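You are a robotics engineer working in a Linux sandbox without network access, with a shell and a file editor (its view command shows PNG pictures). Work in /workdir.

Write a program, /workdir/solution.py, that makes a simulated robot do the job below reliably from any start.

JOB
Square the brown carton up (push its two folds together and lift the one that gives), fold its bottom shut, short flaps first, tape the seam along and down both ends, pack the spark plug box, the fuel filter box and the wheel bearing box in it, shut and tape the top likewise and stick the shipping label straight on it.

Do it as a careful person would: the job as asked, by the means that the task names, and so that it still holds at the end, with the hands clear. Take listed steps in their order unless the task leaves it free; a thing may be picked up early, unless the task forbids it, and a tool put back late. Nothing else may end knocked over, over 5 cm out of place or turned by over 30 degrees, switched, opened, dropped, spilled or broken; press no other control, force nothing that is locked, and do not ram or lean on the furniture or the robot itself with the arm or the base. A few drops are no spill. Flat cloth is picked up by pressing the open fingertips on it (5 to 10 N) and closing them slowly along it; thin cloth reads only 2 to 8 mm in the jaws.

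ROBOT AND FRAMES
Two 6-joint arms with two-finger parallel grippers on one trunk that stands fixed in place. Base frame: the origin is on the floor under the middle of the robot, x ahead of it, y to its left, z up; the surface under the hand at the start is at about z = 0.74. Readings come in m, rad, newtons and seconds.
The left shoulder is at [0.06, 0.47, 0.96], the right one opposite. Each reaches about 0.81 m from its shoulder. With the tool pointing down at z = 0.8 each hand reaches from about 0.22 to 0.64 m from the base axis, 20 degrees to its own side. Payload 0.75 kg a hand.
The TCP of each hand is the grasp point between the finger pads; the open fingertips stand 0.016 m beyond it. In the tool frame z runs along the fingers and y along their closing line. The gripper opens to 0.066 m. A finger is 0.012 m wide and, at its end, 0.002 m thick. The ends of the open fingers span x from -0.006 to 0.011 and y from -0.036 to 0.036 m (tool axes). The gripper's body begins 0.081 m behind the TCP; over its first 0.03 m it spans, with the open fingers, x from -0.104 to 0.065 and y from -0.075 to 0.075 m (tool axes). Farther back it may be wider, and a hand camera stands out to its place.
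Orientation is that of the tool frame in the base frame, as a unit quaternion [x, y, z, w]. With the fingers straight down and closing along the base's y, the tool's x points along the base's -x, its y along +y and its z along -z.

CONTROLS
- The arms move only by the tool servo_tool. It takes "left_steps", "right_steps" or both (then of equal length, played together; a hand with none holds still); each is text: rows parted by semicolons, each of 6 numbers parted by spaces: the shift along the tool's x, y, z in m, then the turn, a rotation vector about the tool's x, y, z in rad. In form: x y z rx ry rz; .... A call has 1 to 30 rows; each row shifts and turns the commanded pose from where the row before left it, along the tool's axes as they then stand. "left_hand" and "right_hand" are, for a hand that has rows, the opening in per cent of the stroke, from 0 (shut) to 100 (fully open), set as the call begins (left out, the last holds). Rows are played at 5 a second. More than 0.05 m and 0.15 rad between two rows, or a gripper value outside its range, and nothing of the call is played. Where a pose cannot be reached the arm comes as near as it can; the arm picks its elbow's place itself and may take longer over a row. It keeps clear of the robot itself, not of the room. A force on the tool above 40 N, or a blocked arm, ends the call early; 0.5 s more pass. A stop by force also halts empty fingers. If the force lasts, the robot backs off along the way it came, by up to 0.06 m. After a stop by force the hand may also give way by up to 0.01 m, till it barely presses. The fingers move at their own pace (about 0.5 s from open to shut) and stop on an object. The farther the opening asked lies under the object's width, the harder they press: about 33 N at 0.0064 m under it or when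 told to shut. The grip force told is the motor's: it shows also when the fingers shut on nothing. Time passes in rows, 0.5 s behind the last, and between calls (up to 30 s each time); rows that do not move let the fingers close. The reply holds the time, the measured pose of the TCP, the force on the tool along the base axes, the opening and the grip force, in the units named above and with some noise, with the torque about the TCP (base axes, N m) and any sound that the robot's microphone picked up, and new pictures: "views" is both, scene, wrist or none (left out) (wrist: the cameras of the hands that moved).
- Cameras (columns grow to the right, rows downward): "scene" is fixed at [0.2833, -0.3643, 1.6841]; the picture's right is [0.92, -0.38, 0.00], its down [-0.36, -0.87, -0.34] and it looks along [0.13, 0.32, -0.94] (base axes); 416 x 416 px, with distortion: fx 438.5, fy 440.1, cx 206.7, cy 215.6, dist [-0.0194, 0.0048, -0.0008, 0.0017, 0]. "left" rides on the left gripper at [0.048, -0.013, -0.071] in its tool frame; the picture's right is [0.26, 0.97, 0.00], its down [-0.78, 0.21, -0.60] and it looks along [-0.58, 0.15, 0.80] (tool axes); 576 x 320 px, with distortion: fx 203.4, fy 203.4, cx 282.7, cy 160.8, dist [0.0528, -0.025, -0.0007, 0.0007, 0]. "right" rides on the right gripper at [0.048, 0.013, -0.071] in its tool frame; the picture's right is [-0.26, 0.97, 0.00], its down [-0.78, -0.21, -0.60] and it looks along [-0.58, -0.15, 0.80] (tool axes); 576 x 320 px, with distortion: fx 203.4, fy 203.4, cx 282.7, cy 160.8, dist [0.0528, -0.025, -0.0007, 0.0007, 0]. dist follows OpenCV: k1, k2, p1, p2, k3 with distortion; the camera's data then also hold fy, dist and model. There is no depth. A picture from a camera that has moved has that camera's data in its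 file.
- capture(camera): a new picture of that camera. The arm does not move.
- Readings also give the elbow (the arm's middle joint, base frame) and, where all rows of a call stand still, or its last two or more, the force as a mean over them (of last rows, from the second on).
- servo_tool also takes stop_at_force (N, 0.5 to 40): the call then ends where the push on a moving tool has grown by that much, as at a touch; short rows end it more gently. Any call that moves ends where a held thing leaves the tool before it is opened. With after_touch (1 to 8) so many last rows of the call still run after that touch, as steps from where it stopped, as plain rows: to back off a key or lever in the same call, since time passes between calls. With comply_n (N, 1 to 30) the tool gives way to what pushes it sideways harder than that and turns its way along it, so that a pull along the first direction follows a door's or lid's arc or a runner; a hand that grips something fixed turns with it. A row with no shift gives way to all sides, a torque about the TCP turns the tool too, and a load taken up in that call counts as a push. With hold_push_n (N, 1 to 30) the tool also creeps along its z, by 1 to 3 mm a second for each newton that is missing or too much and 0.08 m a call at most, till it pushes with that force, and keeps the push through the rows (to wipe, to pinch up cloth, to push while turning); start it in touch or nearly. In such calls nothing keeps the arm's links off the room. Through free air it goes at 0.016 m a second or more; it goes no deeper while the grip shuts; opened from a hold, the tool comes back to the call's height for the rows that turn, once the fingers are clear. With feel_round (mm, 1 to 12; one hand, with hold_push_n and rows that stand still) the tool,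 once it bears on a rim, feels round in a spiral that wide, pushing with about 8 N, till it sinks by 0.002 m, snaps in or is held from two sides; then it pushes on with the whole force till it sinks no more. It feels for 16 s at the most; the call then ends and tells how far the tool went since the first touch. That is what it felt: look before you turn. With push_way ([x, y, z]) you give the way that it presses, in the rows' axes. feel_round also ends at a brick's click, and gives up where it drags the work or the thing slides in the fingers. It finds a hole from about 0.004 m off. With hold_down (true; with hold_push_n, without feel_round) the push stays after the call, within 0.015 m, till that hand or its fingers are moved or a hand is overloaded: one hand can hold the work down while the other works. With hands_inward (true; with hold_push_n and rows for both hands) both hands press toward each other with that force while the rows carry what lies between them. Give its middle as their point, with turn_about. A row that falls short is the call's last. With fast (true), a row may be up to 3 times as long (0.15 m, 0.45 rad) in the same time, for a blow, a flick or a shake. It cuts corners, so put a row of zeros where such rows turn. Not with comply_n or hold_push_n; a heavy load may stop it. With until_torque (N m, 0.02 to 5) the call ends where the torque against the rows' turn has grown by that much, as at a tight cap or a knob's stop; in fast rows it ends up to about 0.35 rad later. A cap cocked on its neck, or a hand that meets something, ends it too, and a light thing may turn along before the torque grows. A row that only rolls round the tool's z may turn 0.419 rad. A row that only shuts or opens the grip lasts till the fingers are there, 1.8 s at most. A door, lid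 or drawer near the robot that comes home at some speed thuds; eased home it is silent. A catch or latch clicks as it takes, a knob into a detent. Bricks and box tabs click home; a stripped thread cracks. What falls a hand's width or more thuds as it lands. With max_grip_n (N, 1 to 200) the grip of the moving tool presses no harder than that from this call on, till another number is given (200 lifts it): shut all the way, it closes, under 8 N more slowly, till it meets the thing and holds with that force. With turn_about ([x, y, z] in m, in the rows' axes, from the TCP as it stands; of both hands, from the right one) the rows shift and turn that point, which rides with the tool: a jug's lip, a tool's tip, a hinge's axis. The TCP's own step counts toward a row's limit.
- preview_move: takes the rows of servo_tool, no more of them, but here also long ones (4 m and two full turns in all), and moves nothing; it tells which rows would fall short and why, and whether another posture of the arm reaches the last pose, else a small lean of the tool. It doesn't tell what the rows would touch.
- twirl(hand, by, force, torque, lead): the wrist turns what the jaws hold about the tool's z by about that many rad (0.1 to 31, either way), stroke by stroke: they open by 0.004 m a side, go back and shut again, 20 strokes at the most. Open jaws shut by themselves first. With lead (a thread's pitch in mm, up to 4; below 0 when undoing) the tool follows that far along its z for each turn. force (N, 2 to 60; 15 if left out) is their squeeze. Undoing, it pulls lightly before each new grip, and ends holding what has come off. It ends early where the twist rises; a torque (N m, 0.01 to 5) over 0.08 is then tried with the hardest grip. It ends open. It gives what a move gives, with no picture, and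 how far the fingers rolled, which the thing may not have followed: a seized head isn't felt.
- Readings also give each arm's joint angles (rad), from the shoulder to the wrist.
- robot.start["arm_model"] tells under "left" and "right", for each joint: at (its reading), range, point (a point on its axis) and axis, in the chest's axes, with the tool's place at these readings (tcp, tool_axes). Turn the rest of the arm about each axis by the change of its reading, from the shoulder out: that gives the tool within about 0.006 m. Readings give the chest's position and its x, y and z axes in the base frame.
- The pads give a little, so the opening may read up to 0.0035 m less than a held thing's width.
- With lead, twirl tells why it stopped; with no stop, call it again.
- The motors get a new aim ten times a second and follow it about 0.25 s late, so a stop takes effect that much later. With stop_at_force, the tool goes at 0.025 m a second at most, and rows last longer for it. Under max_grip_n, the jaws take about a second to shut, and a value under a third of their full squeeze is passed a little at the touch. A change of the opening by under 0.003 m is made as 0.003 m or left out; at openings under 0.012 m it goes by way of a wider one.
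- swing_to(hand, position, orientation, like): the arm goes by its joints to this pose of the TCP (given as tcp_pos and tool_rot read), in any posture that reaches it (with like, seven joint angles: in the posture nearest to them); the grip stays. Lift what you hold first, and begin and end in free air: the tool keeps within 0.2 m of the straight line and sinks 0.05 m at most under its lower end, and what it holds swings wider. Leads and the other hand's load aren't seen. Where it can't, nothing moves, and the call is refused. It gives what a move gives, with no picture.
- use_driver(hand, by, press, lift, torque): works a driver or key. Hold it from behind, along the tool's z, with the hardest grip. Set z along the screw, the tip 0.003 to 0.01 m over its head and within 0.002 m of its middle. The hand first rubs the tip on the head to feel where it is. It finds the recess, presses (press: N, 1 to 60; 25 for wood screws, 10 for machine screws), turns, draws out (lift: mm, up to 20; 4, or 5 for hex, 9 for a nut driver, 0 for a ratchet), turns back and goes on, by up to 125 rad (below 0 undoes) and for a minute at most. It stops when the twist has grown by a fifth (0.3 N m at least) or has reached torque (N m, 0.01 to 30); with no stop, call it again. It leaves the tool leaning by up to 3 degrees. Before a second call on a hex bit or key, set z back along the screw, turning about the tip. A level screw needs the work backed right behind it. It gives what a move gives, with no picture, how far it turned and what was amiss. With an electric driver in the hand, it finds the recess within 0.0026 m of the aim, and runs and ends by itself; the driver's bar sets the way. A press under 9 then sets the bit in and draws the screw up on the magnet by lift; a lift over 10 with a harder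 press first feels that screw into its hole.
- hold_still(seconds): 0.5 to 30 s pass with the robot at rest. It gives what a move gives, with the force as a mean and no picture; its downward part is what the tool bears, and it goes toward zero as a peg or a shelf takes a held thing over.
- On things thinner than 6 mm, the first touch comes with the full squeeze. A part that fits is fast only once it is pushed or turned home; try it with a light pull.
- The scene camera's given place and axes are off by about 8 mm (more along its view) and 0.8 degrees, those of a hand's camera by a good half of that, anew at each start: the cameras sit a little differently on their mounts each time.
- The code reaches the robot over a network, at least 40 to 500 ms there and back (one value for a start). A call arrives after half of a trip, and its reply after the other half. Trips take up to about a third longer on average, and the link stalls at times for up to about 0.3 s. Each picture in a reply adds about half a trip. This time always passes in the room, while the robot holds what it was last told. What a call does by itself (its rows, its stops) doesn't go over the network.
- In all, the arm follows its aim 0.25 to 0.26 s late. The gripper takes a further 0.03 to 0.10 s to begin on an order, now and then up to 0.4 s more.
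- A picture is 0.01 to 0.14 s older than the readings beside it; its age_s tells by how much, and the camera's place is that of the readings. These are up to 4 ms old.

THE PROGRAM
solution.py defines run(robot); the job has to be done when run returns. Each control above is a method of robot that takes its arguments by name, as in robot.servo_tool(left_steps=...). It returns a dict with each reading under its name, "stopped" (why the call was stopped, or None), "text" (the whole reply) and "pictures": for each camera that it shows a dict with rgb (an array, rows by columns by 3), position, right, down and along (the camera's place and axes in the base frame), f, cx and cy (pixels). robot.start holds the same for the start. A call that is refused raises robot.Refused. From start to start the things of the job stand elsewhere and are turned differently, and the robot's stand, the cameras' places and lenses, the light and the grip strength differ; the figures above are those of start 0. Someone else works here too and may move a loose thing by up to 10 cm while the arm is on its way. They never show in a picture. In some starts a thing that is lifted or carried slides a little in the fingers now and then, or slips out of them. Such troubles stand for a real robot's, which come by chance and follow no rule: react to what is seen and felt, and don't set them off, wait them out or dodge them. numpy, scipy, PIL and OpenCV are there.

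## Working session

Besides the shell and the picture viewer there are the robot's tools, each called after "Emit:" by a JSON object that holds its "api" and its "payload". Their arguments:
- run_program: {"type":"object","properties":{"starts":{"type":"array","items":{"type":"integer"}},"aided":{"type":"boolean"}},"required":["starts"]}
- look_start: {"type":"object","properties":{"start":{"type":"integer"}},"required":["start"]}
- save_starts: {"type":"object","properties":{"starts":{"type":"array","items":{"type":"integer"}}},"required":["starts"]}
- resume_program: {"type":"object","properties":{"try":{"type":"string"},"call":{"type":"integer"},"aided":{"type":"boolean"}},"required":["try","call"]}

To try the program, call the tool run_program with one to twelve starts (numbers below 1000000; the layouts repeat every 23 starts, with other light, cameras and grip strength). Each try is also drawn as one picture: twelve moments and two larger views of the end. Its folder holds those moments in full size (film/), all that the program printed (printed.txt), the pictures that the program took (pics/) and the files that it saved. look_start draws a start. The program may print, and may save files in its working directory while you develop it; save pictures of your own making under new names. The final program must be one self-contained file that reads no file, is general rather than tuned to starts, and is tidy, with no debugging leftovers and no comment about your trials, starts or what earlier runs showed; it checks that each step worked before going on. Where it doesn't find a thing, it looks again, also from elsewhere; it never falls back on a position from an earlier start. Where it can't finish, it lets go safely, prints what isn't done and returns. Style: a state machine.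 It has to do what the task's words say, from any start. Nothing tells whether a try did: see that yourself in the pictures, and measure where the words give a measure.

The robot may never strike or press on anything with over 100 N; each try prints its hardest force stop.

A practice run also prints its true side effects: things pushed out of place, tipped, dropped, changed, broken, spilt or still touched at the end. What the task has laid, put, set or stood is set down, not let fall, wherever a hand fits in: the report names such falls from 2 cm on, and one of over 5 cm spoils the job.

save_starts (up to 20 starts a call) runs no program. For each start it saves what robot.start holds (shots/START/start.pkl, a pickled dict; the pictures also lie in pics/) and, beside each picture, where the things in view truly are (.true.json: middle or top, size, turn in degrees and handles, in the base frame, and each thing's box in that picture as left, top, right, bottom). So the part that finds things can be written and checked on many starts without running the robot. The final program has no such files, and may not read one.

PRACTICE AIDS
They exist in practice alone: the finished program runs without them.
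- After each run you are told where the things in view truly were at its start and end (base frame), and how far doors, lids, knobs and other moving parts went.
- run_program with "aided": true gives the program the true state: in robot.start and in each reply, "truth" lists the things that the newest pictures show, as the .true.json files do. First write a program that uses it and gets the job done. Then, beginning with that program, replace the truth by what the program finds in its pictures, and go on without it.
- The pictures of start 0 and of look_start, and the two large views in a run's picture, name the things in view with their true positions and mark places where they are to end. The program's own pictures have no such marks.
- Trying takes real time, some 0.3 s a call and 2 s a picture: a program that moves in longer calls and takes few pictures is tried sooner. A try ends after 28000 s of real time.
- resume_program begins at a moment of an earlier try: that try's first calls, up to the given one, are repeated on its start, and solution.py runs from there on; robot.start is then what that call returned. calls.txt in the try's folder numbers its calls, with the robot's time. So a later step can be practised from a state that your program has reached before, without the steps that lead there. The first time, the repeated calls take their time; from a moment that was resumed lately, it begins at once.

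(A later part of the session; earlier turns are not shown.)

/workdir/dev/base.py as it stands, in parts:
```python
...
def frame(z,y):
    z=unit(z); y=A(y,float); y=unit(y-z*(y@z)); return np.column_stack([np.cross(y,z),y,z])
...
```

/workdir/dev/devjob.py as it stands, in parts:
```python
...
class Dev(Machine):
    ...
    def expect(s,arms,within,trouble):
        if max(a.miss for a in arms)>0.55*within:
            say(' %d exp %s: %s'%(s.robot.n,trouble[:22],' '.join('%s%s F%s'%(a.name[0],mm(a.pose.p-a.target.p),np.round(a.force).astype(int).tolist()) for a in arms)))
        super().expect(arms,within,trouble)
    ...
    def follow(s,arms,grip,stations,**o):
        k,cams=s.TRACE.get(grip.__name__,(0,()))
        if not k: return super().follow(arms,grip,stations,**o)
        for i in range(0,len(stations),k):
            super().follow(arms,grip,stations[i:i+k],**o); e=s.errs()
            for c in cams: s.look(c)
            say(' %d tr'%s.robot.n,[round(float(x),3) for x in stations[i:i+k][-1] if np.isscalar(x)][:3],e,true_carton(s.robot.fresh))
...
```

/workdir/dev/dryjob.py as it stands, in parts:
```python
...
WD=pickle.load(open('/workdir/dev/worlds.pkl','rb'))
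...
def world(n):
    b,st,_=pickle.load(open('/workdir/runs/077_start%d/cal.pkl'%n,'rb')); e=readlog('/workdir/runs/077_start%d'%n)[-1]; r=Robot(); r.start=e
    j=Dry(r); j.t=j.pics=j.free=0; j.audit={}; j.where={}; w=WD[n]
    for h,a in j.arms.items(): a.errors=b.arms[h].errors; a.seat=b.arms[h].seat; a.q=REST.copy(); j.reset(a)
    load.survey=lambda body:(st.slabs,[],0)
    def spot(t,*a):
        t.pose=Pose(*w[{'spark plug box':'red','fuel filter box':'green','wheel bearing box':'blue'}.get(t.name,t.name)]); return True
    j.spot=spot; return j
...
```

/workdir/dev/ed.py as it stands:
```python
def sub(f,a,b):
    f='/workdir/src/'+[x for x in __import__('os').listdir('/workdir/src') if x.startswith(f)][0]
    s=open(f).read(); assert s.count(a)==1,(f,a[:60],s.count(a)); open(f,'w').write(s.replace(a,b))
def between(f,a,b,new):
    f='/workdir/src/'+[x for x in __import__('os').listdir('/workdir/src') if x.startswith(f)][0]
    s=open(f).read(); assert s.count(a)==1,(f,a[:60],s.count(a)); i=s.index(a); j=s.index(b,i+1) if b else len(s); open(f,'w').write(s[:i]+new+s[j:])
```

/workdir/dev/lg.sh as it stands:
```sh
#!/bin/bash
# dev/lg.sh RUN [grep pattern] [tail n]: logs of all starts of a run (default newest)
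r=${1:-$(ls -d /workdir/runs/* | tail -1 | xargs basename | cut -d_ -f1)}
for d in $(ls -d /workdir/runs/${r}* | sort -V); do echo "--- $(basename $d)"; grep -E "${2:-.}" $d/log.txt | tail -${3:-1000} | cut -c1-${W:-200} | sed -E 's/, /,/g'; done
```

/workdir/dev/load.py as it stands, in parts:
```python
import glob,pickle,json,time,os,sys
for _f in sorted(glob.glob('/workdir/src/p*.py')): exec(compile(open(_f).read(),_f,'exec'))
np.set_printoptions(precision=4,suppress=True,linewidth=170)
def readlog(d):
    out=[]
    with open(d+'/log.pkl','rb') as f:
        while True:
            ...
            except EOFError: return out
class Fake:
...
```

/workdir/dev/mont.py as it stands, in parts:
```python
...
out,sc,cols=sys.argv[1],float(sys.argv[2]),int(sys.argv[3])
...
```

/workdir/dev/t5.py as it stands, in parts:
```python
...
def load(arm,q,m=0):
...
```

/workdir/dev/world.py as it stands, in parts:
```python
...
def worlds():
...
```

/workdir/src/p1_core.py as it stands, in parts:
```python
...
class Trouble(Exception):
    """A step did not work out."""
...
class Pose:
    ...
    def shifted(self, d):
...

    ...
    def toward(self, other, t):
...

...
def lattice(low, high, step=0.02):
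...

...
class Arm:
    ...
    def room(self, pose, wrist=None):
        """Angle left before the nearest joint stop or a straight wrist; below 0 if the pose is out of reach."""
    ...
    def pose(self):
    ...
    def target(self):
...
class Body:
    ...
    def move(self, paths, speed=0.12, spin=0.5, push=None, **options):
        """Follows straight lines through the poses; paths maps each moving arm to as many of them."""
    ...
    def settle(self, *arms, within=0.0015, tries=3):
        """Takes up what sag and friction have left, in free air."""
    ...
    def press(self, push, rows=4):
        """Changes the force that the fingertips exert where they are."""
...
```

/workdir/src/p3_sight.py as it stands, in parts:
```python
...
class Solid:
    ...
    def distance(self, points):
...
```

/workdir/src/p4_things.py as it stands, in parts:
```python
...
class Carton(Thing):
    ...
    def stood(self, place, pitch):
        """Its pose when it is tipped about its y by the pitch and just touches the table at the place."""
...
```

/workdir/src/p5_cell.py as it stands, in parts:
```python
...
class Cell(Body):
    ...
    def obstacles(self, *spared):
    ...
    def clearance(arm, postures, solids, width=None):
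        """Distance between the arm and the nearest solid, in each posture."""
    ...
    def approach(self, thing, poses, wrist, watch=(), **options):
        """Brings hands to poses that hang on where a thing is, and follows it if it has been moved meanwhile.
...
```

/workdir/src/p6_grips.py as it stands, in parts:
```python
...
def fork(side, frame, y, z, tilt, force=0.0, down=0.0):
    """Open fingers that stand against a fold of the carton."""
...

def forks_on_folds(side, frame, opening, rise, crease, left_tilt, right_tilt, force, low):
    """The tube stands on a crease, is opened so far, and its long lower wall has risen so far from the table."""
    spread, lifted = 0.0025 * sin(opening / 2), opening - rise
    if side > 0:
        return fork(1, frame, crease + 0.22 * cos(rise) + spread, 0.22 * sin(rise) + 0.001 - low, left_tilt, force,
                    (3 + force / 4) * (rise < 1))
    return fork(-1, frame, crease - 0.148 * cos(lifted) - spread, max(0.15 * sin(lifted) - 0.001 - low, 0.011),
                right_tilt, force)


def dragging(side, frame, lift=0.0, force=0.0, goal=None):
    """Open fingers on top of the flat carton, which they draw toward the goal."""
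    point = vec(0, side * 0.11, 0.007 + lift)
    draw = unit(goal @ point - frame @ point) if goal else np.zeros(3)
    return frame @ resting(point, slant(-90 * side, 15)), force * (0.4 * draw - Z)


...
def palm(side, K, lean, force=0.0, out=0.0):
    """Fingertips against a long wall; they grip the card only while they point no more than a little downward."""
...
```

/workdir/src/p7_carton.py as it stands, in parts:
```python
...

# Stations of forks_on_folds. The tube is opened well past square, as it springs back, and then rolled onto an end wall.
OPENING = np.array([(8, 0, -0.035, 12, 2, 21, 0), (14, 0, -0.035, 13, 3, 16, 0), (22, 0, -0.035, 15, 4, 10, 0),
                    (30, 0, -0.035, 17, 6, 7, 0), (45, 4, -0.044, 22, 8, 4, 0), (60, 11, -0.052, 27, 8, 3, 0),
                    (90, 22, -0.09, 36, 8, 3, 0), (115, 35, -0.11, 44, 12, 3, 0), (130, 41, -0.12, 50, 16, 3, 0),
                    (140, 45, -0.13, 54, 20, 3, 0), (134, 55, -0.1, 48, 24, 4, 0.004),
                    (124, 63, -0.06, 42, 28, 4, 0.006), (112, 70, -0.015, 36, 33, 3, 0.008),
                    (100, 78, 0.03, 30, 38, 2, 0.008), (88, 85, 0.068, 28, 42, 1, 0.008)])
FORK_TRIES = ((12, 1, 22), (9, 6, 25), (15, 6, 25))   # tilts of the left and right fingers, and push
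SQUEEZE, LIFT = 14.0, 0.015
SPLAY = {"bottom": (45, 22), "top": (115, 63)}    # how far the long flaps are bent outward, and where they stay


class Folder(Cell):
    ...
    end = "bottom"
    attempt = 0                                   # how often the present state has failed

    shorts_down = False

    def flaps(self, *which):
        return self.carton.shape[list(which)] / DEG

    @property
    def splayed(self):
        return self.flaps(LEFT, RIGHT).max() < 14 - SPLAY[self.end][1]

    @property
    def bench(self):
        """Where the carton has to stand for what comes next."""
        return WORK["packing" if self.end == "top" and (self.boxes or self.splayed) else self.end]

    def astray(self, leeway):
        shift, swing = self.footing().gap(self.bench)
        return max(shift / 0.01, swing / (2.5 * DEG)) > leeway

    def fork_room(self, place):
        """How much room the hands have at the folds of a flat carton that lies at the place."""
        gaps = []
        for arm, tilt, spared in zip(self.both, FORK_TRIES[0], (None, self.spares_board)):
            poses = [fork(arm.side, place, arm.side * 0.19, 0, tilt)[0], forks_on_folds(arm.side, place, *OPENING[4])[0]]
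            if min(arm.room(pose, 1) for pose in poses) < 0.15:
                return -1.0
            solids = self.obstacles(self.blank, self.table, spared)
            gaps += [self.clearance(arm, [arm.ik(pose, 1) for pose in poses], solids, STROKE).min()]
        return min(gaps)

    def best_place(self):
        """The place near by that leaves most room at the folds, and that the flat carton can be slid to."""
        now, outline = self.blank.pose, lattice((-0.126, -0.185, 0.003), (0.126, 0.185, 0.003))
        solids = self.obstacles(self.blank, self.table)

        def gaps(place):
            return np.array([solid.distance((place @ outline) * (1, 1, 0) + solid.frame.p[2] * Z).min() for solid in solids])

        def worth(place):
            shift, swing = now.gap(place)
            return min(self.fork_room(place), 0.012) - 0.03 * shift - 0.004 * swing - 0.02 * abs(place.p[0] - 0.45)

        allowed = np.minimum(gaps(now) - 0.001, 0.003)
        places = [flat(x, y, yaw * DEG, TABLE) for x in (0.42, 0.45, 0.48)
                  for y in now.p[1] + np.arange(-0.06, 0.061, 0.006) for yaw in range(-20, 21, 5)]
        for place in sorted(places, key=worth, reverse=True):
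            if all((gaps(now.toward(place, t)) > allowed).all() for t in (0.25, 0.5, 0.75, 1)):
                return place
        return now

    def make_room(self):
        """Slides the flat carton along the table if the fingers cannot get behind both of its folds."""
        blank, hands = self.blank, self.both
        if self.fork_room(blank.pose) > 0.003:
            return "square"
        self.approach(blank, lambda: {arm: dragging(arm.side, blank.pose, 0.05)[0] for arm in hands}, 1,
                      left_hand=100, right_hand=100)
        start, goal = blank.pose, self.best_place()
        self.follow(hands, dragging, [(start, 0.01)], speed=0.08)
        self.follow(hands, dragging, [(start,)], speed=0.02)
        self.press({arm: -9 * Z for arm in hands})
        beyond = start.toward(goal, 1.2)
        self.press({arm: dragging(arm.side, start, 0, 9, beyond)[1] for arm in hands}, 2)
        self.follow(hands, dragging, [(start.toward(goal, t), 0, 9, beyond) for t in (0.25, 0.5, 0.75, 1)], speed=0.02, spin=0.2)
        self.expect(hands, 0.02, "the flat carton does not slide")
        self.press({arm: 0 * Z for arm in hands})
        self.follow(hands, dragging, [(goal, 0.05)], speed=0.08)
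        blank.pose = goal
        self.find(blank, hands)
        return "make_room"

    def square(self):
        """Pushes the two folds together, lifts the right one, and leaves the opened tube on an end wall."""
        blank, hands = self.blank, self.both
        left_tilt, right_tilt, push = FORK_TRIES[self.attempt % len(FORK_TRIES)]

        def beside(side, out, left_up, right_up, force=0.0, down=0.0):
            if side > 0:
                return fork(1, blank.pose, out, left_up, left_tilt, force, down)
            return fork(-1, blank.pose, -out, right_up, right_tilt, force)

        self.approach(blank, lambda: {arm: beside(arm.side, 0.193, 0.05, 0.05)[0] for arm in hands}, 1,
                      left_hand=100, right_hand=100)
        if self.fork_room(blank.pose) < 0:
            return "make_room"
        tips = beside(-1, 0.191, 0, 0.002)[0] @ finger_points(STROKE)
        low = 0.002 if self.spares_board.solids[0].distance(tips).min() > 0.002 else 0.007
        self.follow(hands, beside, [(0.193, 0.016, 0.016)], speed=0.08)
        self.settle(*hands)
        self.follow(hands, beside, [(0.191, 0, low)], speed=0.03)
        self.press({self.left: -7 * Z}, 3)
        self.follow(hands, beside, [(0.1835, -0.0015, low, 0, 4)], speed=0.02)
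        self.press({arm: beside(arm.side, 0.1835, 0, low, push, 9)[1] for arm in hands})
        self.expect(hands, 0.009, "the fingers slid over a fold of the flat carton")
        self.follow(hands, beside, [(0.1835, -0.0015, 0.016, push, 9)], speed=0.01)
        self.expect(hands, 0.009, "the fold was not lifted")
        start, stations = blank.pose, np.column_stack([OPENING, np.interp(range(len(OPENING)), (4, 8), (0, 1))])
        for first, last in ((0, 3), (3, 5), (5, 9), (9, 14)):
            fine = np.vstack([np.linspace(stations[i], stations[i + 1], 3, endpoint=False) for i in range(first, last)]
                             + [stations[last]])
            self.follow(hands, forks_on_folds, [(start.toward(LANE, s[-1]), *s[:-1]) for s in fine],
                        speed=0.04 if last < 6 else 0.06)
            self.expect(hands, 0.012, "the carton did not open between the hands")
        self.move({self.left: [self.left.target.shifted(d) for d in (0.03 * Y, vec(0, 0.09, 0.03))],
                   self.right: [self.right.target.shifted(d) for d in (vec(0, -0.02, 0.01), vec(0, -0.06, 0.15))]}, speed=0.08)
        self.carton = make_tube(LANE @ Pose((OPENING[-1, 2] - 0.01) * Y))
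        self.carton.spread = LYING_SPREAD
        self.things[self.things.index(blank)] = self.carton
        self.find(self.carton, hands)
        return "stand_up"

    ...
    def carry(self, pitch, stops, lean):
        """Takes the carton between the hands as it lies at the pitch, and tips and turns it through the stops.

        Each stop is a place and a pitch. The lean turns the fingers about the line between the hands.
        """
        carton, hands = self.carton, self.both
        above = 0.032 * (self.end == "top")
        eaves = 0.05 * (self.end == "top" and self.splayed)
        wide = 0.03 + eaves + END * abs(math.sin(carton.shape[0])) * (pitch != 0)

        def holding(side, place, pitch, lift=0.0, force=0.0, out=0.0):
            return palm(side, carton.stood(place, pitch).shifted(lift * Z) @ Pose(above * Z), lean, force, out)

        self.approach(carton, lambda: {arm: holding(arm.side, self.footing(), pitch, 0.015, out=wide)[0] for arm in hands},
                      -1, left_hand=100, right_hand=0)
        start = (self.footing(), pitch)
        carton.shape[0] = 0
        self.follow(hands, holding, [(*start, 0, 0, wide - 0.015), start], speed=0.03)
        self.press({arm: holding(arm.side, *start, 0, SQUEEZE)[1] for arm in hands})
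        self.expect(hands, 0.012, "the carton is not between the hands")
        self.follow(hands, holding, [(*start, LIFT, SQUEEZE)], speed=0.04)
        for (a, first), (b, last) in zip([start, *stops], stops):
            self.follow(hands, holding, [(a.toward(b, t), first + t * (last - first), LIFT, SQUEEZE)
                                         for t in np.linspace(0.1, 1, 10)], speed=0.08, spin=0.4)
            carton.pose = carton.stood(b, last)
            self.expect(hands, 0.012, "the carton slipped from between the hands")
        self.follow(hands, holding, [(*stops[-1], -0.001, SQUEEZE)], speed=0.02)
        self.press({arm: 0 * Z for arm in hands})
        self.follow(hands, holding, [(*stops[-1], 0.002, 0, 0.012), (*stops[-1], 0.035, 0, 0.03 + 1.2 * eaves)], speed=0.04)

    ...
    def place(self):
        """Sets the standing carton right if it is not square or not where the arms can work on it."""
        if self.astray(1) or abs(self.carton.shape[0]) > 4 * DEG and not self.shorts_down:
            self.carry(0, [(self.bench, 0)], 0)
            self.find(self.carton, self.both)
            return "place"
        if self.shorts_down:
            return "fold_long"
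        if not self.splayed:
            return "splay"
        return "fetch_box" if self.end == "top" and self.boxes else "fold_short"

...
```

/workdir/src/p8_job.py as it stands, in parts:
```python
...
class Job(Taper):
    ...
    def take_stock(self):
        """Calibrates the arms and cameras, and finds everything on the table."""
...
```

```bash
cd /workdir; cat dev/dryjob.py | head -120; cat dev/mkworlds.py; cat dev/dry2.sh; dev/lg.sh 099_start15 "." 400 | head -40
```

```text
"""python3 dev/dryjob.py starts... : kinematic dry run of the whole job with a collision audit"""
import sys; sys.path.insert(0,'/workdir/dev')
import load, traceback
from load import *
WD=pickle.load(open('/workdir/dev/worlds.pkl','rb'))
def line(): return [f.lineno for f in traceback.extract_stack() if 'p7' in f.filename or 'p8' in f.filename or 'p9' in f.filename][0]
PIV=float(os.environ.get("PIV",5))
if os.environ.get('TOP'): x,y,h=map(float,os.environ['TOP'].split(',')); WORK['top']=flat(x,y,h*DEG,TABLE)
class Robot:
    class Refused(Exception): pass
class Dry(Job):
    def call(s,control,**kw):
        s.t+=0.8+0.2*max([kw[k].count(';')+1 for k in kw if k.endswith('_steps')] or [0])+kw.get('seconds',0)
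        for h,a in s.arms.items():
            a.q=a.goal.copy()
            if h+'_hand' in kw: a.width=kw[h+'_hand']*STROKE/100
        s.heard+=['rip']
        if s.state=='fetch_gun' and kw.get('left_hand')==0: s.left.width=0.022
        if s.state=='fetch_box' and kw.get('right_hand')==0: s.right.width=SPARES[s.boxes[0].name][0][1]
        return {}
    def look(s,camera): s.pics+=1; s.t+=0.3
    def fit(s,*a,**k): return True
    def tape_in(s,v): return np.ones(len(SEAM))
    def gauge(s,arm,sp):
        if arm is s.left: arm.held.hold=about(0.01*Z,ry(-PIV*DEG))@GUN_GRIP.inv()
    def play(s,joints,push=None,**o):
        for a,Q in joints.items():
            w=o.get(a.name+'_hand'); 
            for t in s.things:
                if t.hold: continue
                if t.name in ('carton','flat carton') and s.state in ('square','stand_up','lay_down','place','make_room') and not s.free: continue
                D=s.clearance(a,Q,t.solids); d=D.min(); k=(s.state+s.end[0],a.name[0],t.name+'*'*s.free)
                if d<s.audit.get(k,0.012): s.audit[k]=d; s.where[k]=(Q[D.argmin()].copy(),a.width,line())
            r=min(min(*(q-a.LIMITS[:,0]),*(a.LIMITS[:,1]-q)) for q in Q); k=(s.state+s.end[0],a.name[0],'room')
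            if r/DEG/1000<s.audit.get(k,0.008): s.audit[k]=r/DEG/1000
            b=min(abs(q[4]) for q in Q)/DEG; k=(s.state+s.end[0],a.name[0],'q4')
            if not s.free and b/1000<s.audit.get(k,0.018): s.audit[k]=b/1000
            b=min(q[2] for q in Q)/DEG-11.2; k=(s.state+s.end[0],a.name[0],'bend')
            if b/1000<s.audit.get(k,0.04): s.audit[k]=b/1000
        d=s.apart(joints).min(); k=(s.state+s.end[0],'','apart')
        if d<s.audit.get(k,0.02): s.audit[k]=d; s.where[k]=(0,0,line())
        Job.play(s,joints,push,**o)
    def sweep(s,*a,**k): s.free=1; Job.sweep(s,*a,**k); s.free=0
def world(n):
    b,st,_=pickle.load(open('/workdir/runs/077_start%d/cal.pkl'%n,'rb')); e=readlog('/workdir/runs/077_start%d'%n)[-1]; r=Robot(); r.start=e
    j=Dry(r); j.t=j.pics=j.free=0; j.audit={}; j.where={}; w=WD[n]
    for h,a in j.arms.items(): a.errors=b.arms[h].errors; a.seat=b.arms[h].seat; a.q=REST.copy(); j.reset(a)
    load.survey=lambda body:(st.slabs,[],0)
    def spot(t,*a):
        t.pose=Pose(*w[{'spark plug box':'red','fuel filter box':'green','wheel bearing box':'blue'}.get(t.name,t.name)]); return True
    j.spot=spot; return j
def dry(n):
    j=world(n); j.state='take_stock'; t0=time.time(); seq=[]
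    try:
        while j.state and len(seq)<60:
            seq.append(j.state); j.state=getattr(j,j.state)()
    except Trouble as e: print(n,'TROUBLE',j.state,j.end,e,[l.strip() for l in traceback.format_exc().splitlines() if 'p7' in l or 'p8' in l][-1][-40:])
    return j,seq,time.time()-t0
if __name__=='__main__':
    A={}
    for n in map(int,sys.argv[1:]):
        j,seq,t=dry(n); print('%d: t%.0f p%d d%d nip%s'%(n,j.t,j.pics,seq.count('make_room')-1,j.nip),end='; ')
        for k,d in j.audit.items():
            if d<A.get(k,(1,))[0] and not (k[2] in ('carton','tape gu','tape gun','label') and abs(d)<0.0025 and k[0][:4] in ('spla','fold','tape','retu','stic','fetc')): A[k]=(d,'%d%s'%(n,'@%d'%j.where[k][2] if k in j.where else ''))
    o={}; print()
    for (s,a,t),(d,n) in A.items(): o.setdefault(s,[]).append('%s:%s %.0f(%s)'%(a,t[:7],d*1000,n))
    for s in o: print(s,'; '.join(o[s]))
from t35 import *
out={}
for d in sorted(glob.glob('/workdir/runs/077_*'))+['/workdir/runs/007_start21']:
    if '007' in d: continue
    b,slabs,V,T=load(d); w={}
    things=[make_box('red',(0.088,0.026,0.026),(RED,WHITE,UNCLEAR)),make_box('green',(0.07,0.036,0.034),(GREEN,WHITE,UNCLEAR,MAT)),make_box('blue',(0.048,0.048,0.024),(BLUE,WHITE,UNCLEAR)),make_label(),make_gun(),make_flat_carton(slabs[0].place),make_leaflet()]
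    for t,s in zip(things,(2,2,2,2,1,0,3)):
        t.pose.p[:2]=slabs[s].place[:2] if s<3 else (0.68,0); U=[v for v in V if v.shows(v.project(t.pose.p+0.05*Z))[0]]
        if s: seek(t,U,0.2 if s<3 else 0.12,{1:math.pi,2:math.pi/2,3:0.1}[s])
        refine(t,U,[],(0.01,0.01,0,0,0,0.1)); w[t.name]=t.pose
    w['gb']=flat(*slabs[1].place,TABLE); w['sb']=flat(*slabs[2].place,TABLE)
    plan=Plan((0.15,-0.15),(0.4,0.2),0.004); m=sum(plan.warp(v,(v.colours==MAT)|(v.colours==TAN),TABLE) for v in V); n=sum(plan.warp(v,v.colours>0,TABLE) for v in V)
    e=[plan.xs[np.argmax(m[:,j]/(n[:,j]+1)>0.6)] for j in (5,40,80)]
    s=int(d.split('start')[1]); out[s]={k:(v.p,v.R) for k,v in w.items()}; print(s,'edge',np.round(e,3),'leaf',w['leaflet'].p[:2].round(3),'gun',w['tape gun'].p[:2].round(3),round(w['tape gun'].yaw/DEG),'gb',slabs[1].place.round(3),'sb',slabs[2].place.round(3))
pickle.dump(out,open('/workdir/dev/worlds.pkl','wb'))
#!/bin/bash
cd /workdir; python3 dev/dryjob.py 0 2 4 6 7 > v/d1.txt 2>&1 & python3 dev/dryjob.py 8 9 10 15 18 > v/d2.txt 2>&1; wait; cat v/d1.txt v/d2.txt | grep -E "${1:-.}"
--- 099_start15
== take_stock bottom call 0 t0
== make_room bottom call 44 t53
 53 fit flat c ok v3 0.62/152 d2,1.8 [487,0,740] h2.8 TRUE [482,77,742] y-89
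 64 fit flat c ok v3 0.76/226 d10,9.6 [487,5,740] h-0.4 TRUE [486,80,742] y-90
== make_room bottom call 65 t92
 73 fit flat c ok v3 0.61/151 d3,1.5 [490,4,740] h1.0 
 84 fit flat c ok v3 0.77/230 d10,8.0 [488,10,740] h-2.0 TRUE [489,85,742] y-92
== make_room bottom call 85 t114
 92 fit flat c ok v3 0.66/149 d3,1.5 [490,8,740] h-0.5 TRUE [489,85,742] y-92
 103 fit flat c ok v3 0.75/231 d11,6.6 [491,11,740] h-3.4 TRUE [493,86,742] y-93
== make_room bottom call 104 t134
 113 fit flat c ok v3 0.70/149 d3,1.4 [493,10,740] h-2.0 
 124 fit flat c ok v3 0.74/234 d11,6.1 [490,12,740] h-3.9 TRUE [494,87,742] y-94
== make_room bottom call 125 t157
 134 fit flat c ok v3 0.68/154 d3,1.4 [493,10,740] h-2.5 TRUE [494,87,742] y-94
 145 fit flat c ok v3 0.75/231 d10,5.8 [490,12,740] h-4.2 TRUE [494,87,742] y-94
== make_room bottom call 146 t180
 152 fit flat c ok v3 0.64/152 d2,1.3 [492,10,740] h-2.9 TRUE [494,87,742] y-94
 163 fit flat c ok v3 0.78/233 d9,5.6 [489,12,740] h-4.4 TRUE [494,87,742] y-94
== make_room bottom call 164 t200
 171 fit flat c ok v3 0.67/154 d3,1.4 [492,10,740] h-3.0 TRUE [494,87,742] y-94
 182 fit flat c ok v3 0.77/224 d9,5.3 [489,12,740] h-4.7 TRUE [494,86,742] y-95
== make_room bottom call 183 t221
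 191 fit flat c ok v3 0.69/151 d3,1.4 [491,10,740] h-3.3 TRUE [494,86,742] y-95
 202 fit flat c ok v3 0.77/222 d9,4.9 [489,13,740] h-5.1 TRUE [493,88,742] y-95
== make_room bottom call 203 t242
== square bottom call 203 t242
 210 fit flat c ok v3 0.69/189 d2,0.2 [490,13,740] h-5.3 TRUE [493,88,742] y-95
 217 exp the fingers slid over : l[2,6,-2] F[-4,29,8] r[3,1,5] F[-3,-26,-5]
 218 exp the fold was not lifte: l[2,5,-2] F[-7,30,8] r[4,2,4] F[8,-17,-5]
 221 exp the carton did not ope: l[4,5,0] F[-11,19,6] r[4,-6,2] F[10,0,3]
 222 exp the carton did not ope: l[0,-2,10] F[-1,1,-1] r[3,-3,0] F[-7,-9,4]
 227 fit carton ok v3 0.59/707 d11,0.7 [430,47,849] h-0.7 [-16,0,0,0,0] TRUE [428,48,849] h-0.4 s15.5  rise74/-0
== stand_up bottom call 228 t278
 237 fit carton ok v3 0.58/389 d2,0.3 [432,47,847] h-0.3 [-15,0,0,0,0] TRUE [428,48,849] h-0.4 s15.5  rise74/-0
 249 fit carton NO v3 0.44/774 d3,0.9 [374,33,865] h34.9 [0,1,1,0,2] TRUE [371,33,866] h35.0 s0.0 
 249 fit carton NO v3 0.44/774 d1,0.1 [374,33,865] h34.9 [0,1,1,0,2] TRUE [371,33,866] h35.0 s0.0 
 253 fit carton ok v3 0.62/797 d3,1.2 [374,32,865] h35.2 [0,2,1,0,3] TRUE [371,33,866] h35.0 s0.0 
== place bottom call 254 t314
```

```bash
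cd /workdir; cat > dev/t8.py <<'E'
from dryjob import *
for n in sorted(WD):
    j=world(n); j.take_stock(); P=j.blank.pose; out=[]
    for arm,tilt,sp in zip(j.both,FORK_TRIES[0],(None,j.spares_board)):
        poses=[fork(arm.side,P,arm.side*0.19,0,tilt)[0],forks_on_folds(arm.side,P,*OPENING[4])[0]]
        rm=min(arm.room(p,1) for p in poses)
        g=sorted((j.clearance(arm,[arm.ik(p,1) for p in poses],t.solids,STROKE).min(),t.name) for t in j.things if t not in (j.blank,j.table))
        out.append('%s room%.2f '%(arm.name[0],rm)+' '.join('%s %.0f'%(nm[:6],d*1000) for d,nm in g[:2] if d<0.02))
    outline=lattice((-0.126,-0.185,0.003),(0.126,0.185,0.003))
    g=sorted((min(s.distance((P@outline)*(1,1,0)+s.frame.p[2]*Z).min() for s in t.solids),t.name) for t in j.things if t not in (j.blank,j.table))
    print(n,(P.p[:2]*1000).round(),'%.0f'%(P.yaw/DEG),'|'.join(out),'| slab',' '.join('%s %.0f'%(nm[:6],d*1000) for d,nm in g[:3] if d<0.04))
E
cd dev; python3 t8.py; cd ..; python3 dev/mont.py v/a.png 1.0 2 runs/099_start15/p0052_right.png runs/099_start15/p0053_right.png runs/099_start15/p0051_scene.png 2>&1 | tail -1; ls runs/099_start15 | grep -E "p00(5|6)"
```

```text
0 [469.  13.] 8 l room0.44 |r room0.35 board 0 feeder 14 | slab board 1 board 32 wheel  34
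2 [462.  42.] -2 l room0.55 board 5 tape g 17|r room0.43 board 10 | slab board 22 board 27
4 [439.  22.] 22 l room0.28 board 20|r room0.28  | slab board 10 board 16
6 [452.  23.] -17 l room0.39 |r room0.56 board -0 wheel  7 | slab board -3 wheel  24
7 [473.  31.] 7 l room0.47 board 5 tape g 17|r room0.32 board -0 feeder 1 | slab board -3 board 17 wheel  27
8 [440.   7.] -7 l room0.52 tape g 16|r room0.56 board -0 | slab board -2
9 [475.  15.] -6 l room0.45 |r room0.48 board -0 wheel  7 | slab board -3 wheel  33
10 [457.   4.] 16 l room0.29 board 19|r room0.33 board 14 | slab board 7 board 20
15 [485.   1.] 1 l room0.48 |r room0.41 wheel  -9 board -0 | slab board -3 wheel  13 board 39
18 [391.  31.] -12 l room0.60 board 18|r room0.62 board 2 | slab board -3 board 24
(418, 996, 3) 2
p0051_scene.png
p0052_left.png
p0053_right.png
p0062_scene.png
p0063_left.png
p0064_right.png
```

```bash
cd /workdir; python3 dev/mont.py v/a.png 1.4 2 runs/099_start15/p0051_scene.png runs/099_start15/p0062_scene.png runs/099_start15/p0053_right.png runs/099_start15/p0064_right.png; ls shots | wc -l; python3 - <<'E'
import json,glob,numpy as np
for n in range(23):
    T={}
    for f in glob.glob('/workdir/shots/%d/pics/*.true.json'%n):
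        d=json.load(open(f)); L=d if isinstance(d,list) else d.get('things',d)
        for t in L: T[t['name']]=t
    if n==0: print(list(T)); print(T['brown carton back wall'] if 'brown carton back wall' in T else '')
    f=lambda k:(' %s(%d,%d,%d)'%(k[:5],T[k]['centre'][0]*1000,T[k]['centre'][1]*1000,T[k].get('yaw',0)) if k in T else '')
    print(n,''.join(f(k) for k in T if any(w in k for w in ('back wall','box','feeder')) and 'flap' not in k))
E
```

```text
(1034, 1616, 3) 4
23
['spark plug box', 'brown carton inside', 'fuel filter box', 'wheel bearing box', 'shipping label', 'brown carton left bottom flap', 'brown carton front bottom flap', 'spares board', 'label feeder', 'brown carton left wall', 'brown carton back bottom flap', 'brown carton back wall', 'brown carton left top flap', 'brown carton front top flap', 'brown carton back top flap', 'red tape gun']
{'name': 'brown carton back wall', 'centre': [0.481, -0.062, 0.751], 'moves': 'turns', 'axis': [-0.99, -0.13, 0.0], 'pivot': [0.495, -0.171, 0.749], 'now': 178.0, 'shut_open': [90.0, 0.0], 'box': [91, 73, 239, 146]}
0  spark(336,-331,-89) fuel (412,-354,-89) wheel(414,-244,-89) label(567,-316,-89) brown(481,-62,0)
1  spark(283,-351,-91) fuel (357,-376,-91) wheel(363,-267,-91) brown(382,-84,0)
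2  spark(366,-309,-91) fuel (440,-336,-91) wheel(447,-226,-91) brown(460,-31,0) label(597,-303,-91)
3  spark(290,-354,-95) fuel (363,-385,-95) wheel(377,-276,-95) brown(413,-65,0) label(521,-363,-95)
4  spark(299,-354,-88) fuel (374,-377,-88) wheel(376,-267,-88) label(529,-337,-88) brown(463,-45,0)
5  spark(339,-328,-88) fuel (415,-351,-88) wheel(416,-241,-88) brown(429,-66,0) label(570,-311,-88)
6  spark(364,-306,-89) fuel (440,-330,-89) wheel(442,-220,-89) brown(427,-45,0) label(595,-291,-89)
7  spark(339,-310,-88) fuel (415,-332,-88) wheel(416,-222,-88) brown(481,-51,0) label(570,-291,-88)
8  spark(349,-247,-176) fuel (329,-324,-176) wheel(439,-322,-176) brown(431,-72,0) label(374,-477,-176)
9  spark(339,-313,-88) fuel (414,-336,-88) wheel(416,-226,-88) brown(473,-62,0) label(569,-296,-88)
10  spark(364,-362,-92) fuel (438,-389,-92) wheel(447,-280,-92) brown(476,-75,0)
11  spark(305,-307,-86) fuel (382,-327,-86) wheel(379,-217,-86) label(535,-280,-86) brown(422,-32,0)
12  spark(286,-316,-88) fuel (362,-338,-88) wheel(363,-228,-88) label(517,-298,-88) brown(427,-37,0)
13  spark(350,-306,-92) fuel (424,-334,-92) wheel(434,-224,-92) brown(421,-56,0) label(581,-306,-92)
14  spark(346,-320,-92) fuel (420,-347,-92) wheel(428,-238,-92) brown(450,-63,0) label(577,-317,-92)
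15  spark(362,-313,-86) fuel (438,-334,-86) wheel(436,-224,-86) brown(485,-73,0) label(592,-289,-86)
16  spark(361,-302,-90) fuel (436,-327,-90) wheel(440,-217,-90) label(592,-291,-90) brown(483,-50,0)
17  spark(357,-323,-88) fuel (433,-345,-88) wheel(434,-235,-88) brown(450,-49,0) label(588,-305,-88)
18  spark(295,-321,-88) fuel (371,-343,-88) wheel(371,-232,-88) label(525,-301,-88) brown(373,-42,0)
19  spark(305,-310,-91) fuel (379,-336,-91) wheel(386,-227,-91) brown(403,-43,0) label(536,-305,-91)
20  spark(355,-325,-90) fuel (430,-350,-90) wheel(435,-240,-90) label(586,-315,-90) brown(465,-45,0)
21  spark(355,-325,-90) fuel (430,-350,-90) wheel(435,-240,-90) label(586,-315,-90) brown(465,-45,0)
22  spark(355,-325,-90) fuel (430,-350,-90) wheel(435,-240,-90) label(586,-315,-90) brown(465,-45,0)
```

View /workdir/v/a.png

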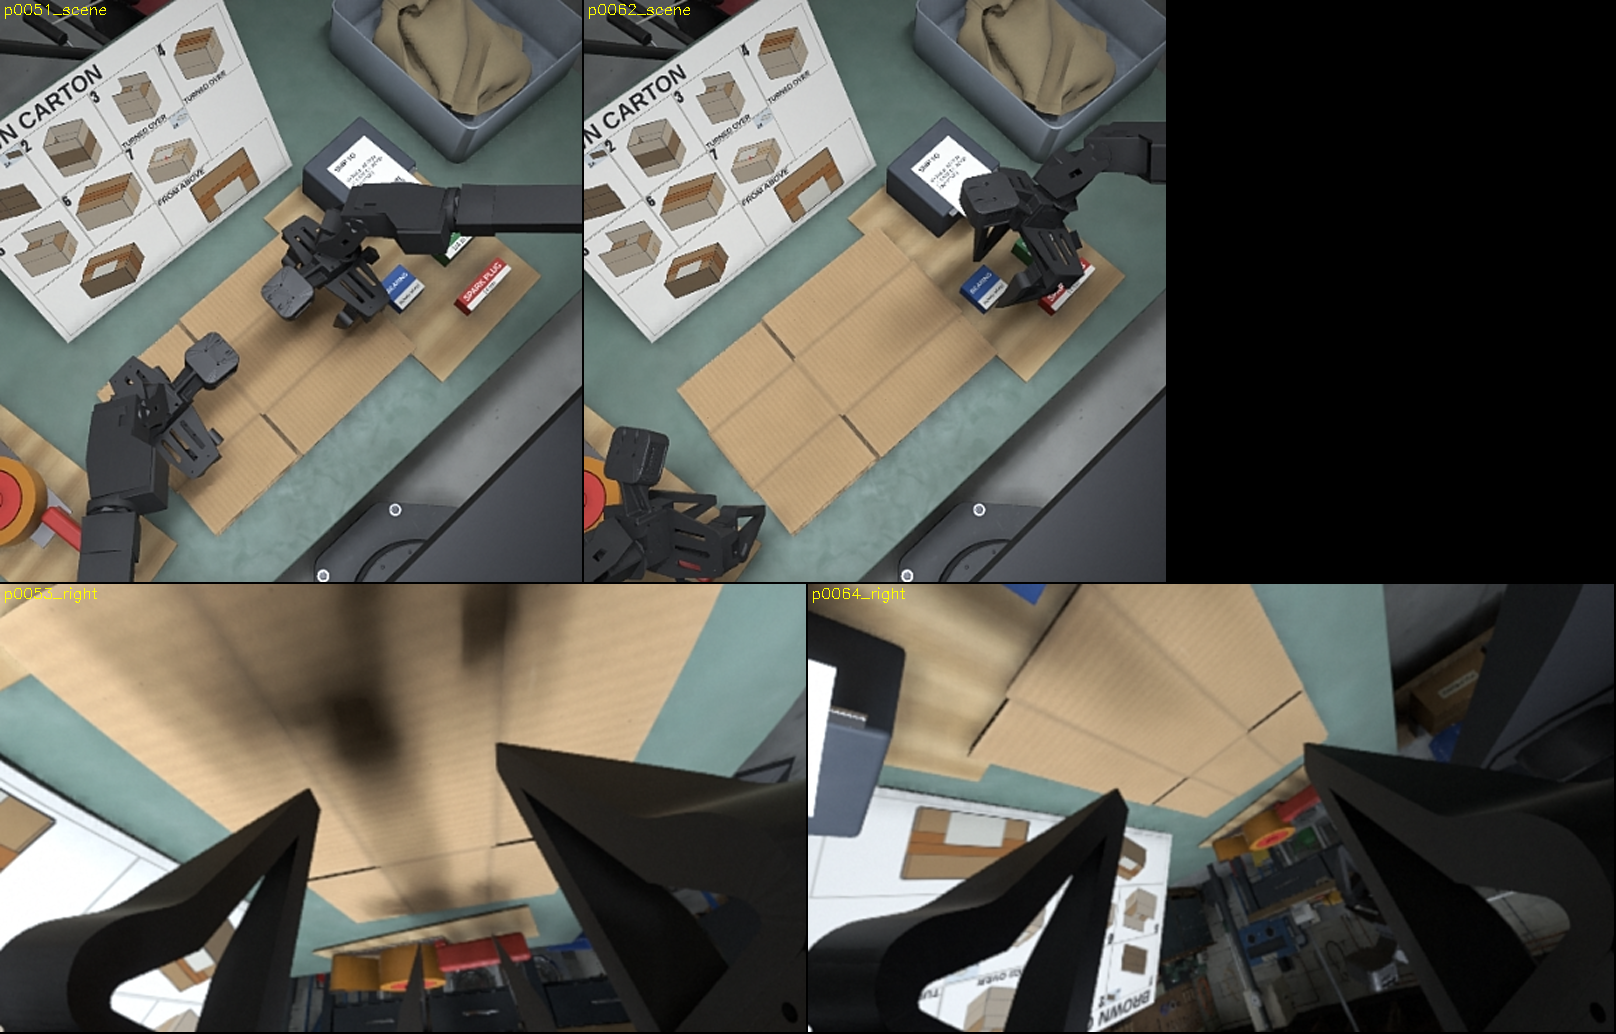

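```bash
cd /workdir; grep -E "==|fit|exp|TROUBLE" runs/099_start1/log.txt | sed -n '6,40p' | cut -c1-170 | sed -E 's/, /,/g'; for s in 3 5 11 13 15; do echo $s; grep -E "fit carton" runs/099_start$s/log.txt | sed -n '3,4p;6,7p' | cut -c1-150| sed -E 's/, /,/g'; done
```

```text
 71 fit carton ok v3 0.58/779 d10,2.2 [428,46,850] h-1.8 [-14,0,0,0,0] TRUE [426,47,850] h-1.9 s14.9  rise75/-0
== stand_up bottom call 72 t124
 81 fit carton ok v3 0.57/429 d2,0.3 [428,46,848] h-1.6 [-14,0,0,0,0] TRUE [426,47,850] h-1.9 s14.9  rise75/-0
 93 fit carton ok v3 0.74/736 d2,1.5 [374,36,865] h35.5 [-2,-1,0,4,2] TRUE [373,38,866] h34.6 s1.5 
== place bottom call 94 t162
== splay bottom call 94 t162
 103 fit carton ok v3 0.60/456 d1,0.3 [374,37,865] h35.7 [-3,1,1,3,0] TRUE [373,38,866] h34.6 s1.5 
 108 exp a flap does not give: l[0,-1,3] F[7,-10,4] r[-4,4,2] F[7,11,4]
 115 fit carton ok v3 0.74/776 d4,0.7 [376,33,865] h36.4 [-4,-1,0,-19,-21] TRUE [374,35,866] h35.4 s2.8 Bb-21 Fb-22
== place bottom call 116 t193
 125 fit carton ok v3 0.69/458 d2,0.4 [375,32,865] h36.1 [-4,0,-1,-21,-20] TRUE [374,35,866] h35.4 s2.8 Bb-21 Fb-22
 137 fit carton ok v3 0.74/810 d5,1.4 [378,39,865] h35.4 [-6,-1,0,-19,-22] TRUE [377,40,866] h35.0 s6.2 Bb-21 Fb-22
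== place bottom call 138 t232
 145 fit carton ok v3 0.71/443 d2,0.0 [377,37,865] h35.4 [-7,0,-2,-20,-20] TRUE [377,40,866] h35.0 s6.2 Bb-21 Fb-22
 149 exp the carton slipped fro: l[7,5,0] F[-5,9,-9] r[-6,2,-4] F[17,-6,-8]
 157 fit carton ok v3 0.73/816 d7,1.0 [379,40,865] h35.0 [-9,-2,1,-19,-22] TRUE [376,40,866] h35.2 s10.1 Bb-21 Fb-22
== place bottom call 158 t267
 164 fit carton ok v3 0.75/429 d3,0.4 [377,38,865] h35.4 [-10,0,-2,-20,-20] TRUE [376,40,866] h35.2 s10.1 Bb-21 Fb-22
 166 exp the carton is not betw: l[7,3,1] F[-7,16,-2] r[-6,2,0] F[13,-9,0]
 168 exp the carton slipped fro: l[7,7,-1] F[-7,15,-2] r[-10,5,-5] F[15,-5,-8]
TROUBLE place bottom call 168 the carton slipped from between the hands ['p7_carton.py",line 187,in place','p7_carton.py",line 172,in carry','p1_core.py",line 470,
3
 90 fit carton ok v3 0.71/851 d4,0.5 [371,37,865] h34.5 [-1,-1,2,-1,1] TRUE [372,35,866] h34.3 s1.2 
 97 fit carton ok v3 0.58/550 d1,0.1 [371,38,865] h34.4 [-2,1,1,0,-1] TRUE [372,35,866] h34.3 s1.2 
 118 fit carton ok v3 0.76/536 d1,0.3 [371,35,865] h35.3 [-4,0,0,-20,-22] TRUE [372,35,866] h34.6 s2.7 Bb-22 Fb-20
 129 fit carton ok v3 0.77/727 d3,0.5 [369,37,865] h35.8 [-2,86,90,-21,-22] TRUE [370,37,866] h35.2 s0.8 Bb-22 Fb-20 Lb89 Rb88
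5
 92 fit carton ok v3 0.63/801 d4,1.2 [372,33,865] h35.2 [-1,2,0,1,0] TRUE [376,33,866] h34.6 s1.0 
 101 fit carton ok v3 0.56/498 d1,0.2 [372,34,865] h35.4 [-2,1,0,0,0] TRUE [376,33,866] h34.6 s1.0 
 123 fit carton ok v3 0.72/532 d0,0.1 [372,34,865] h35.4 [-4,1,-1,-19,-23] TRUE [376,34,866] h35.0 s2.2 Bb-21 Fb-20
 137 fit carton ok v3 0.78/701 d4,2.2 [368,33,865] h37.6 [-2,87,82,-20,-22] TRUE [372,34,866] h36.5 s-0.0 Bb-21 Fb-20 Lb89 Rb89
11
 93 fit carton ok v3 0.70/770 d3,0.4 [372,35,865] h34.4 [0,-1,1,0,9] TRUE [378,38,866] h34.5 s-0.8 
 103 fit carton ok v3 0.63/599 d2,0.4 [371,37,865] h34.8 [0,-1,1,2,0] TRUE [378,38,866] h34.5 s-0.8 
 125 fit carton ok v3 0.75/474 d2,0.7 [372,33,865] h36.8 [-3,-1,-1,-20,-19] TRUE [378,36,866] h36.5 s2.0 Bb-19 Fb-21
 137 fit carton ok v3 0.75/681 d2,1.5 [370,33,865] h38.3 [-1,86,88,-21,-19] TRUE [375,36,866] h37.9 s0.3 Bb-19 Fb-21 Lb89 Rb88
13
 92 fit carton ok v3 0.65/584 d5,1.2 [371,34,865] h35.2 [-1,0,-1,1,0] TRUE [369,33,866] h35.0 s0.6 
 99 fit carton ok v3 0.54/450 d1,0.1 [371,35,865] h35.1 [-1,2,0,4,0] TRUE [369,33,866] h35.0 s0.6 
 118 fit carton ok v3 0.76/503 d0,0.2 [371,34,865] h35.7 [-2,1,-1,-19,-23] TRUE [367,34,866] h35.4 s1.5 Bb-22 Fb-22
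 129 fit carton ok v3 0.78/624 d2,3.0 [369,34,865] h38.6 [0,89,82,-20,-23] TRUE [365,35,866] h37.7 s-0.9 Bb-22 Fb-22 Lb89 Rb89
15
 249 fit carton NO v3 0.44/774 d3,0.9 [374,33,865] h34.9 [0,1,1,0,2] TRUE [371,33,866] h35.0 s0.0 
 249 fit carton NO v3 0.44/774 d1,0.1 [374,33,865] h34.9 [0,1,1,0,2] TRUE [371,33,866] h35.0 s0.0 
 262 fit carton ok v3 0.56/509 d1,0.0 [374,33,865] h35.2 [-1,1,1,4,1] TRUE [371,33,866] h35.0 s0.0 
 271 fit carton ok v3 0.68/637 d3,0.0 [374,31,865] h35.2 [-2,1,0,-19,-22] TRUE [373,31,866] h35.2 s1.6 Bb-21 Fb-22
```

```bash
cd /workdir/dev; python3 - <<'E'
from ed import *
between('p6','def forks_on_folds','def dragging','''def forks_on_folds(side, frame, opening, rise, crease, left_tilt, right_tilt, force, lift):
    """The tube stands on a crease, is opened so far, and its long lower wall has risen so far from the table."""
    spread, lifted = 0.0025 * sin(opening / 2), opening - rise
    if side > 0:
        return fork(1, frame, crease + 0.22 * cos(rise) + spread, 0.223 * sin(rise) - 0.001 + lift, left_tilt, force,
                    (3 + force / 4) * (rise < 1))
    return fork(-1, frame, crease - 0.148 * cos(lifted) - spread, max(0.154 * sin(lifted) - 0.002 + lift, 0.011),
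                right_tilt, force)


''')
between('p7','# Stations of forks_on_folds.','SQUEEZE, LIFT','''# Stations of forks_on_folds. The tube is opened well past square, as it springs back, and then rolled onto an end wall.
OPENING = np.array([(8, 0, -0.035, 12, 2, 21, 0), (14, 0, -0.035, 13, 3, 16, 0), (22, 0, -0.035, 15, 4, 10, 0),
                    (30, 0, -0.035, 17, 6, 7, 0), (45, 4, -0.044, 22, 8, 4, 0), (60, 11, -0.052, 27, 8, 3, 0),
                    (90, 22, -0.09, 36, 8, 3, 0), (115, 35, -0.11, 44, 12, 3, 0), (130, 41, -0.12, 50, 16, 3, 0),
                    (138, 45, -0.13, 54, 20, 4, 0.001), (136, 55, -0.1, 46, 28, 5, 0.002),
                    (136, 66, -0.065, 37, 37, 5, 0.002), (134, 76, -0.02, 30, 44, 5, 0.002),
                    (120, 78, 0, 30, 44, 3, 0.001), (104, 82, 0.04, 28, 44, 2, 0), (88, 85, 0.068, 28, 42, 1, -0.001)])
FORK_TRIES = ((12, 1, 22), (9, 6, 25), (15, 6, 25))   # tilts of the left and right fingers, and push
# Where along its fold the right hand may stand, and its opening there.
FORK_SEATS = ((0, STROKE), (0.012, 0.054), (-0.012, 0.054), (0, 0.04), (0.02, 0.04), (-0.02, 0.04), (0.028, 0.024), (-0.028, 0.024))
''')
between('p7','    def fork_room','    def best_place','''    def fork_room(self, place, shift=0.0, width=STROKE):
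        """How much room the hands have at the folds of a flat carton that lies at the place."""
        gaps = []
        for arm, tilt, frame, opening, spared in zip(self.both, FORK_TRIES[0], (place, place @ Pose(shift * X)),
                                                     (STROKE, width), (None, self.spares_board)):
            poses = [fork(arm.side, frame, arm.side * 0.19, 0, tilt)[0], forks_on_folds(arm.side, frame, *OPENING[4])[0]]
            if min(arm.room(pose, 1) for pose in poses) < 0.15:
                return -1.0
            solids = self.obstacles(self.blank, self.table, spared)
            gaps += [self.clearance(arm, [arm.ik(pose, 1) for pose in poses], solids, opening).min()]
        return min(gaps)

    def best_seat(self):
        return max(FORK_SEATS, key=lambda seat: min(self.fork_room(self.blank.pose, *seat), 0.007) + 0.03 * seat[1])

''')
sub('p7','''        if self.fork_room(blank.pose) > 0.003:
            return "square"
''','''        if self.fork_room(blank.pose, *self.best_seat()) > 0.002:
            return "square"
''')
between('p7','        left_tilt, right_tilt, push = FORK_TRIES','        self.move({self.left: [self.left.target.shifted(d) for d in (0.03 * Y','''        left_tilt, right_tilt, push = FORK_TRIES[self.attempt % len(FORK_TRIES)]
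        shift, width = self.best_seat()

        def beside(side, out, left_up, right_up, force=0.0, left_down=0.0, right_down=0.0):
            if side > 0:
                return fork(1, blank.pose, out, left_up, left_tilt, force, left_down)
            return fork(-1, blank.pose @ Pose(shift * X), -out, right_up, right_tilt, force, right_down)

        def opening(side, way, *station):
            return forks_on_folds(side, blank.pose.toward(LANE, way) @ Pose(shift * X * (side < 0)), *station)

        self.approach(blank, lambda: {arm: beside(arm.side, 0.193, 0.05, 0.05)[0] for arm in hands}, 1,
                      left_hand=100, right_hand=100 * width / STROKE)
        if self.fork_room(blank.pose, shift, width) < -0.002:
            raise Trouble("there is no room for the fingers behind the folds")
        self.follow(hands, beside, [(0.193, 0.016, 0.016)], speed=0.08)
        self.settle(*hands)
        self.follow(hands, beside, [(0.191, 0, 0.006)], speed=0.03)
        self.press({self.left: -7 * Z}, 3)
        self.follow(hands, beside, [(0.1835, -0.0015, 0.003, 0, 4, 2)], speed=0.02)
        self.press({arm: beside(arm.side, 0.1835, 0, 0, push, 9, 2)[1] for arm in hands})
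        self.expect(hands, 0.01, "the fingers slid over a fold of the flat carton")
        self.follow(hands, beside, [(0.1835, -0.0015, 0.017, push, 9)], speed=0.01)
        self.expect(hands, 0.009, "the fold was not lifted")
        stations = np.column_stack([np.interp(range(len(OPENING)), (4, 8), (0, 1)), OPENING])
        for first, last in ((0, 3), (3, 5), (5, 9), (9, len(stations) - 1)):
            self.follow(hands, opening, make_interp_spline(range(len(stations)), stations, 1)(
                np.linspace(first, last, 3 * (last - first) + 1)), speed=0.04 if last < 6 else 0.06)
            self.expect(hands, 0.012, "the carton did not open between the hands")
''')
sub('p7','''        def holding(side, place, pitch, lift=0.0, force=0.0, out=0.0):
            return palm(side, carton.stood(place, pitch).shifted(lift * Z) @ Pose(above * Z), lean, force, out)
''','''        def holding(side, place, pitch, lift=0.0, force=0.0, out=0.0, shear=0.0):
            middle = carton.stood(place, pitch).shifted(lift * Z) @ Pose((-side * SIDE * shear, 0, above))
            return palm(side, middle, lean, force, out)
''')
sub('p7','''        carton.shape[0] = 0
        self.follow(hands, holding, [(*start, 0, 0, wide - 0.015), start], speed=0.03)
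        self.press({arm: holding(arm.side, *start, 0, SQUEEZE)[1] for arm in hands})
        self.expect(hands, 0.012, "the carton is not between the hands")
''','''        shear = carton.shape[0] - SQUEEZE_SHEAR if pitch == 0 and self.loose else 0.0
        carton.shape[0] = 0
        self.follow(hands, holding, [(*start, 0, 0, out, shear) for out in (wide - 0.015, 0)], speed=0.03)
        self.press({arm: holding(arm.side, *start, 0, SQUEEZE)[1] for arm in hands})
        self.expect(hands, 0.012, "the carton is not between the hands")
''')
sub('p7','SQUEEZE, LIFT = 14.0, 0.015','SQUEEZE, LIFT = 14.0, 0.015\nSQUEEZE_SHEAR = 2 * DEG                           # what the squeeze itself does to an open carton')
sub('p7','''    @property
    def bench(self):''','''    @property
    def loose(self):
        """Whether no flap keeps the carton square."""
        return self.end == "bottom" and not self.shorts_down

    @property
    def bench(self):''')
sub('p7','if self.astray(1) or abs(self.carton.shape[0]) > 4 * DEG and not self.shorts_down:','if self.astray(2 if self.loose else 1) or self.loose and abs(self.carton.shape[0]) > 5.5 * DEG:')
E
cat > mkworlds2.py <<'E'
"""adds worlds from the make_room checkpoints of whole runs"""
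from devjob import *
WD=pickle.load(open('/workdir/dev/worlds.pkl','rb')); W2={}
for f in sorted(glob.glob('/workdir/runs/*/ck_0*_make_room.pkl')):
    n=int(f.split('start')[1].split('/')[0])%23
    if n not in W2 and int(f.split('/')[-2][:3])>=99: W2[n]=f
pickle.dump(W2,open('/workdir/dev/worlds2.pkl','wb')); print(sorted(W2))
E
python3 mkworlds2.py; cat > t8.py <<'E'
from dryjob import *
import devjob
W2=pickle.load(open('/workdir/dev/worlds2.pkl','rb'))
for n in sorted({*WD,*W2}):
    if n in W2: j=pickle.load(open(W2[n],'rb'))[0]
    else: j=world(n); j.take_stock()
    s=j.best_seat(); print(n,s,'%.1f -> %.1f'%(1000*j.fork_room(j.blank.pose),1000*j.fork_room(j.blank.pose,*s)))
E
python3 t8.py
```

```text
[1, 3, 5, 7, 8, 11, 13, 15]
0 (0, 0.066) 13.7 -> 13.7
1 (0, 0.066) 20.2 -> 20.2
2 (0, 0.066) 4.8 -> 4.8
3 (0, 0.066) 6.4 -> 6.4
4 (0, 0.066) 19.5 -> 19.5
5 (0, 0.066) 13.4 -> 13.4
6 (0, 0.066) 7.1 -> 7.1
7 (-0.028, 0.024) 0.9 -> 5.1
8 (0, 0.066) 16.1 -> 16.1
9 (0, 0.066) 7.4 -> 7.4
10 (0, 0.066) 18.9 -> 18.9
11 (0, 0.066) 13.5 -> 13.5
13 (-0.028, 0.024) 4.6 -> 7.9
15 (0.012, 0.054) -9.4 -> -0.2
18 (0, 0.066) 17.9 -> 17.9
```

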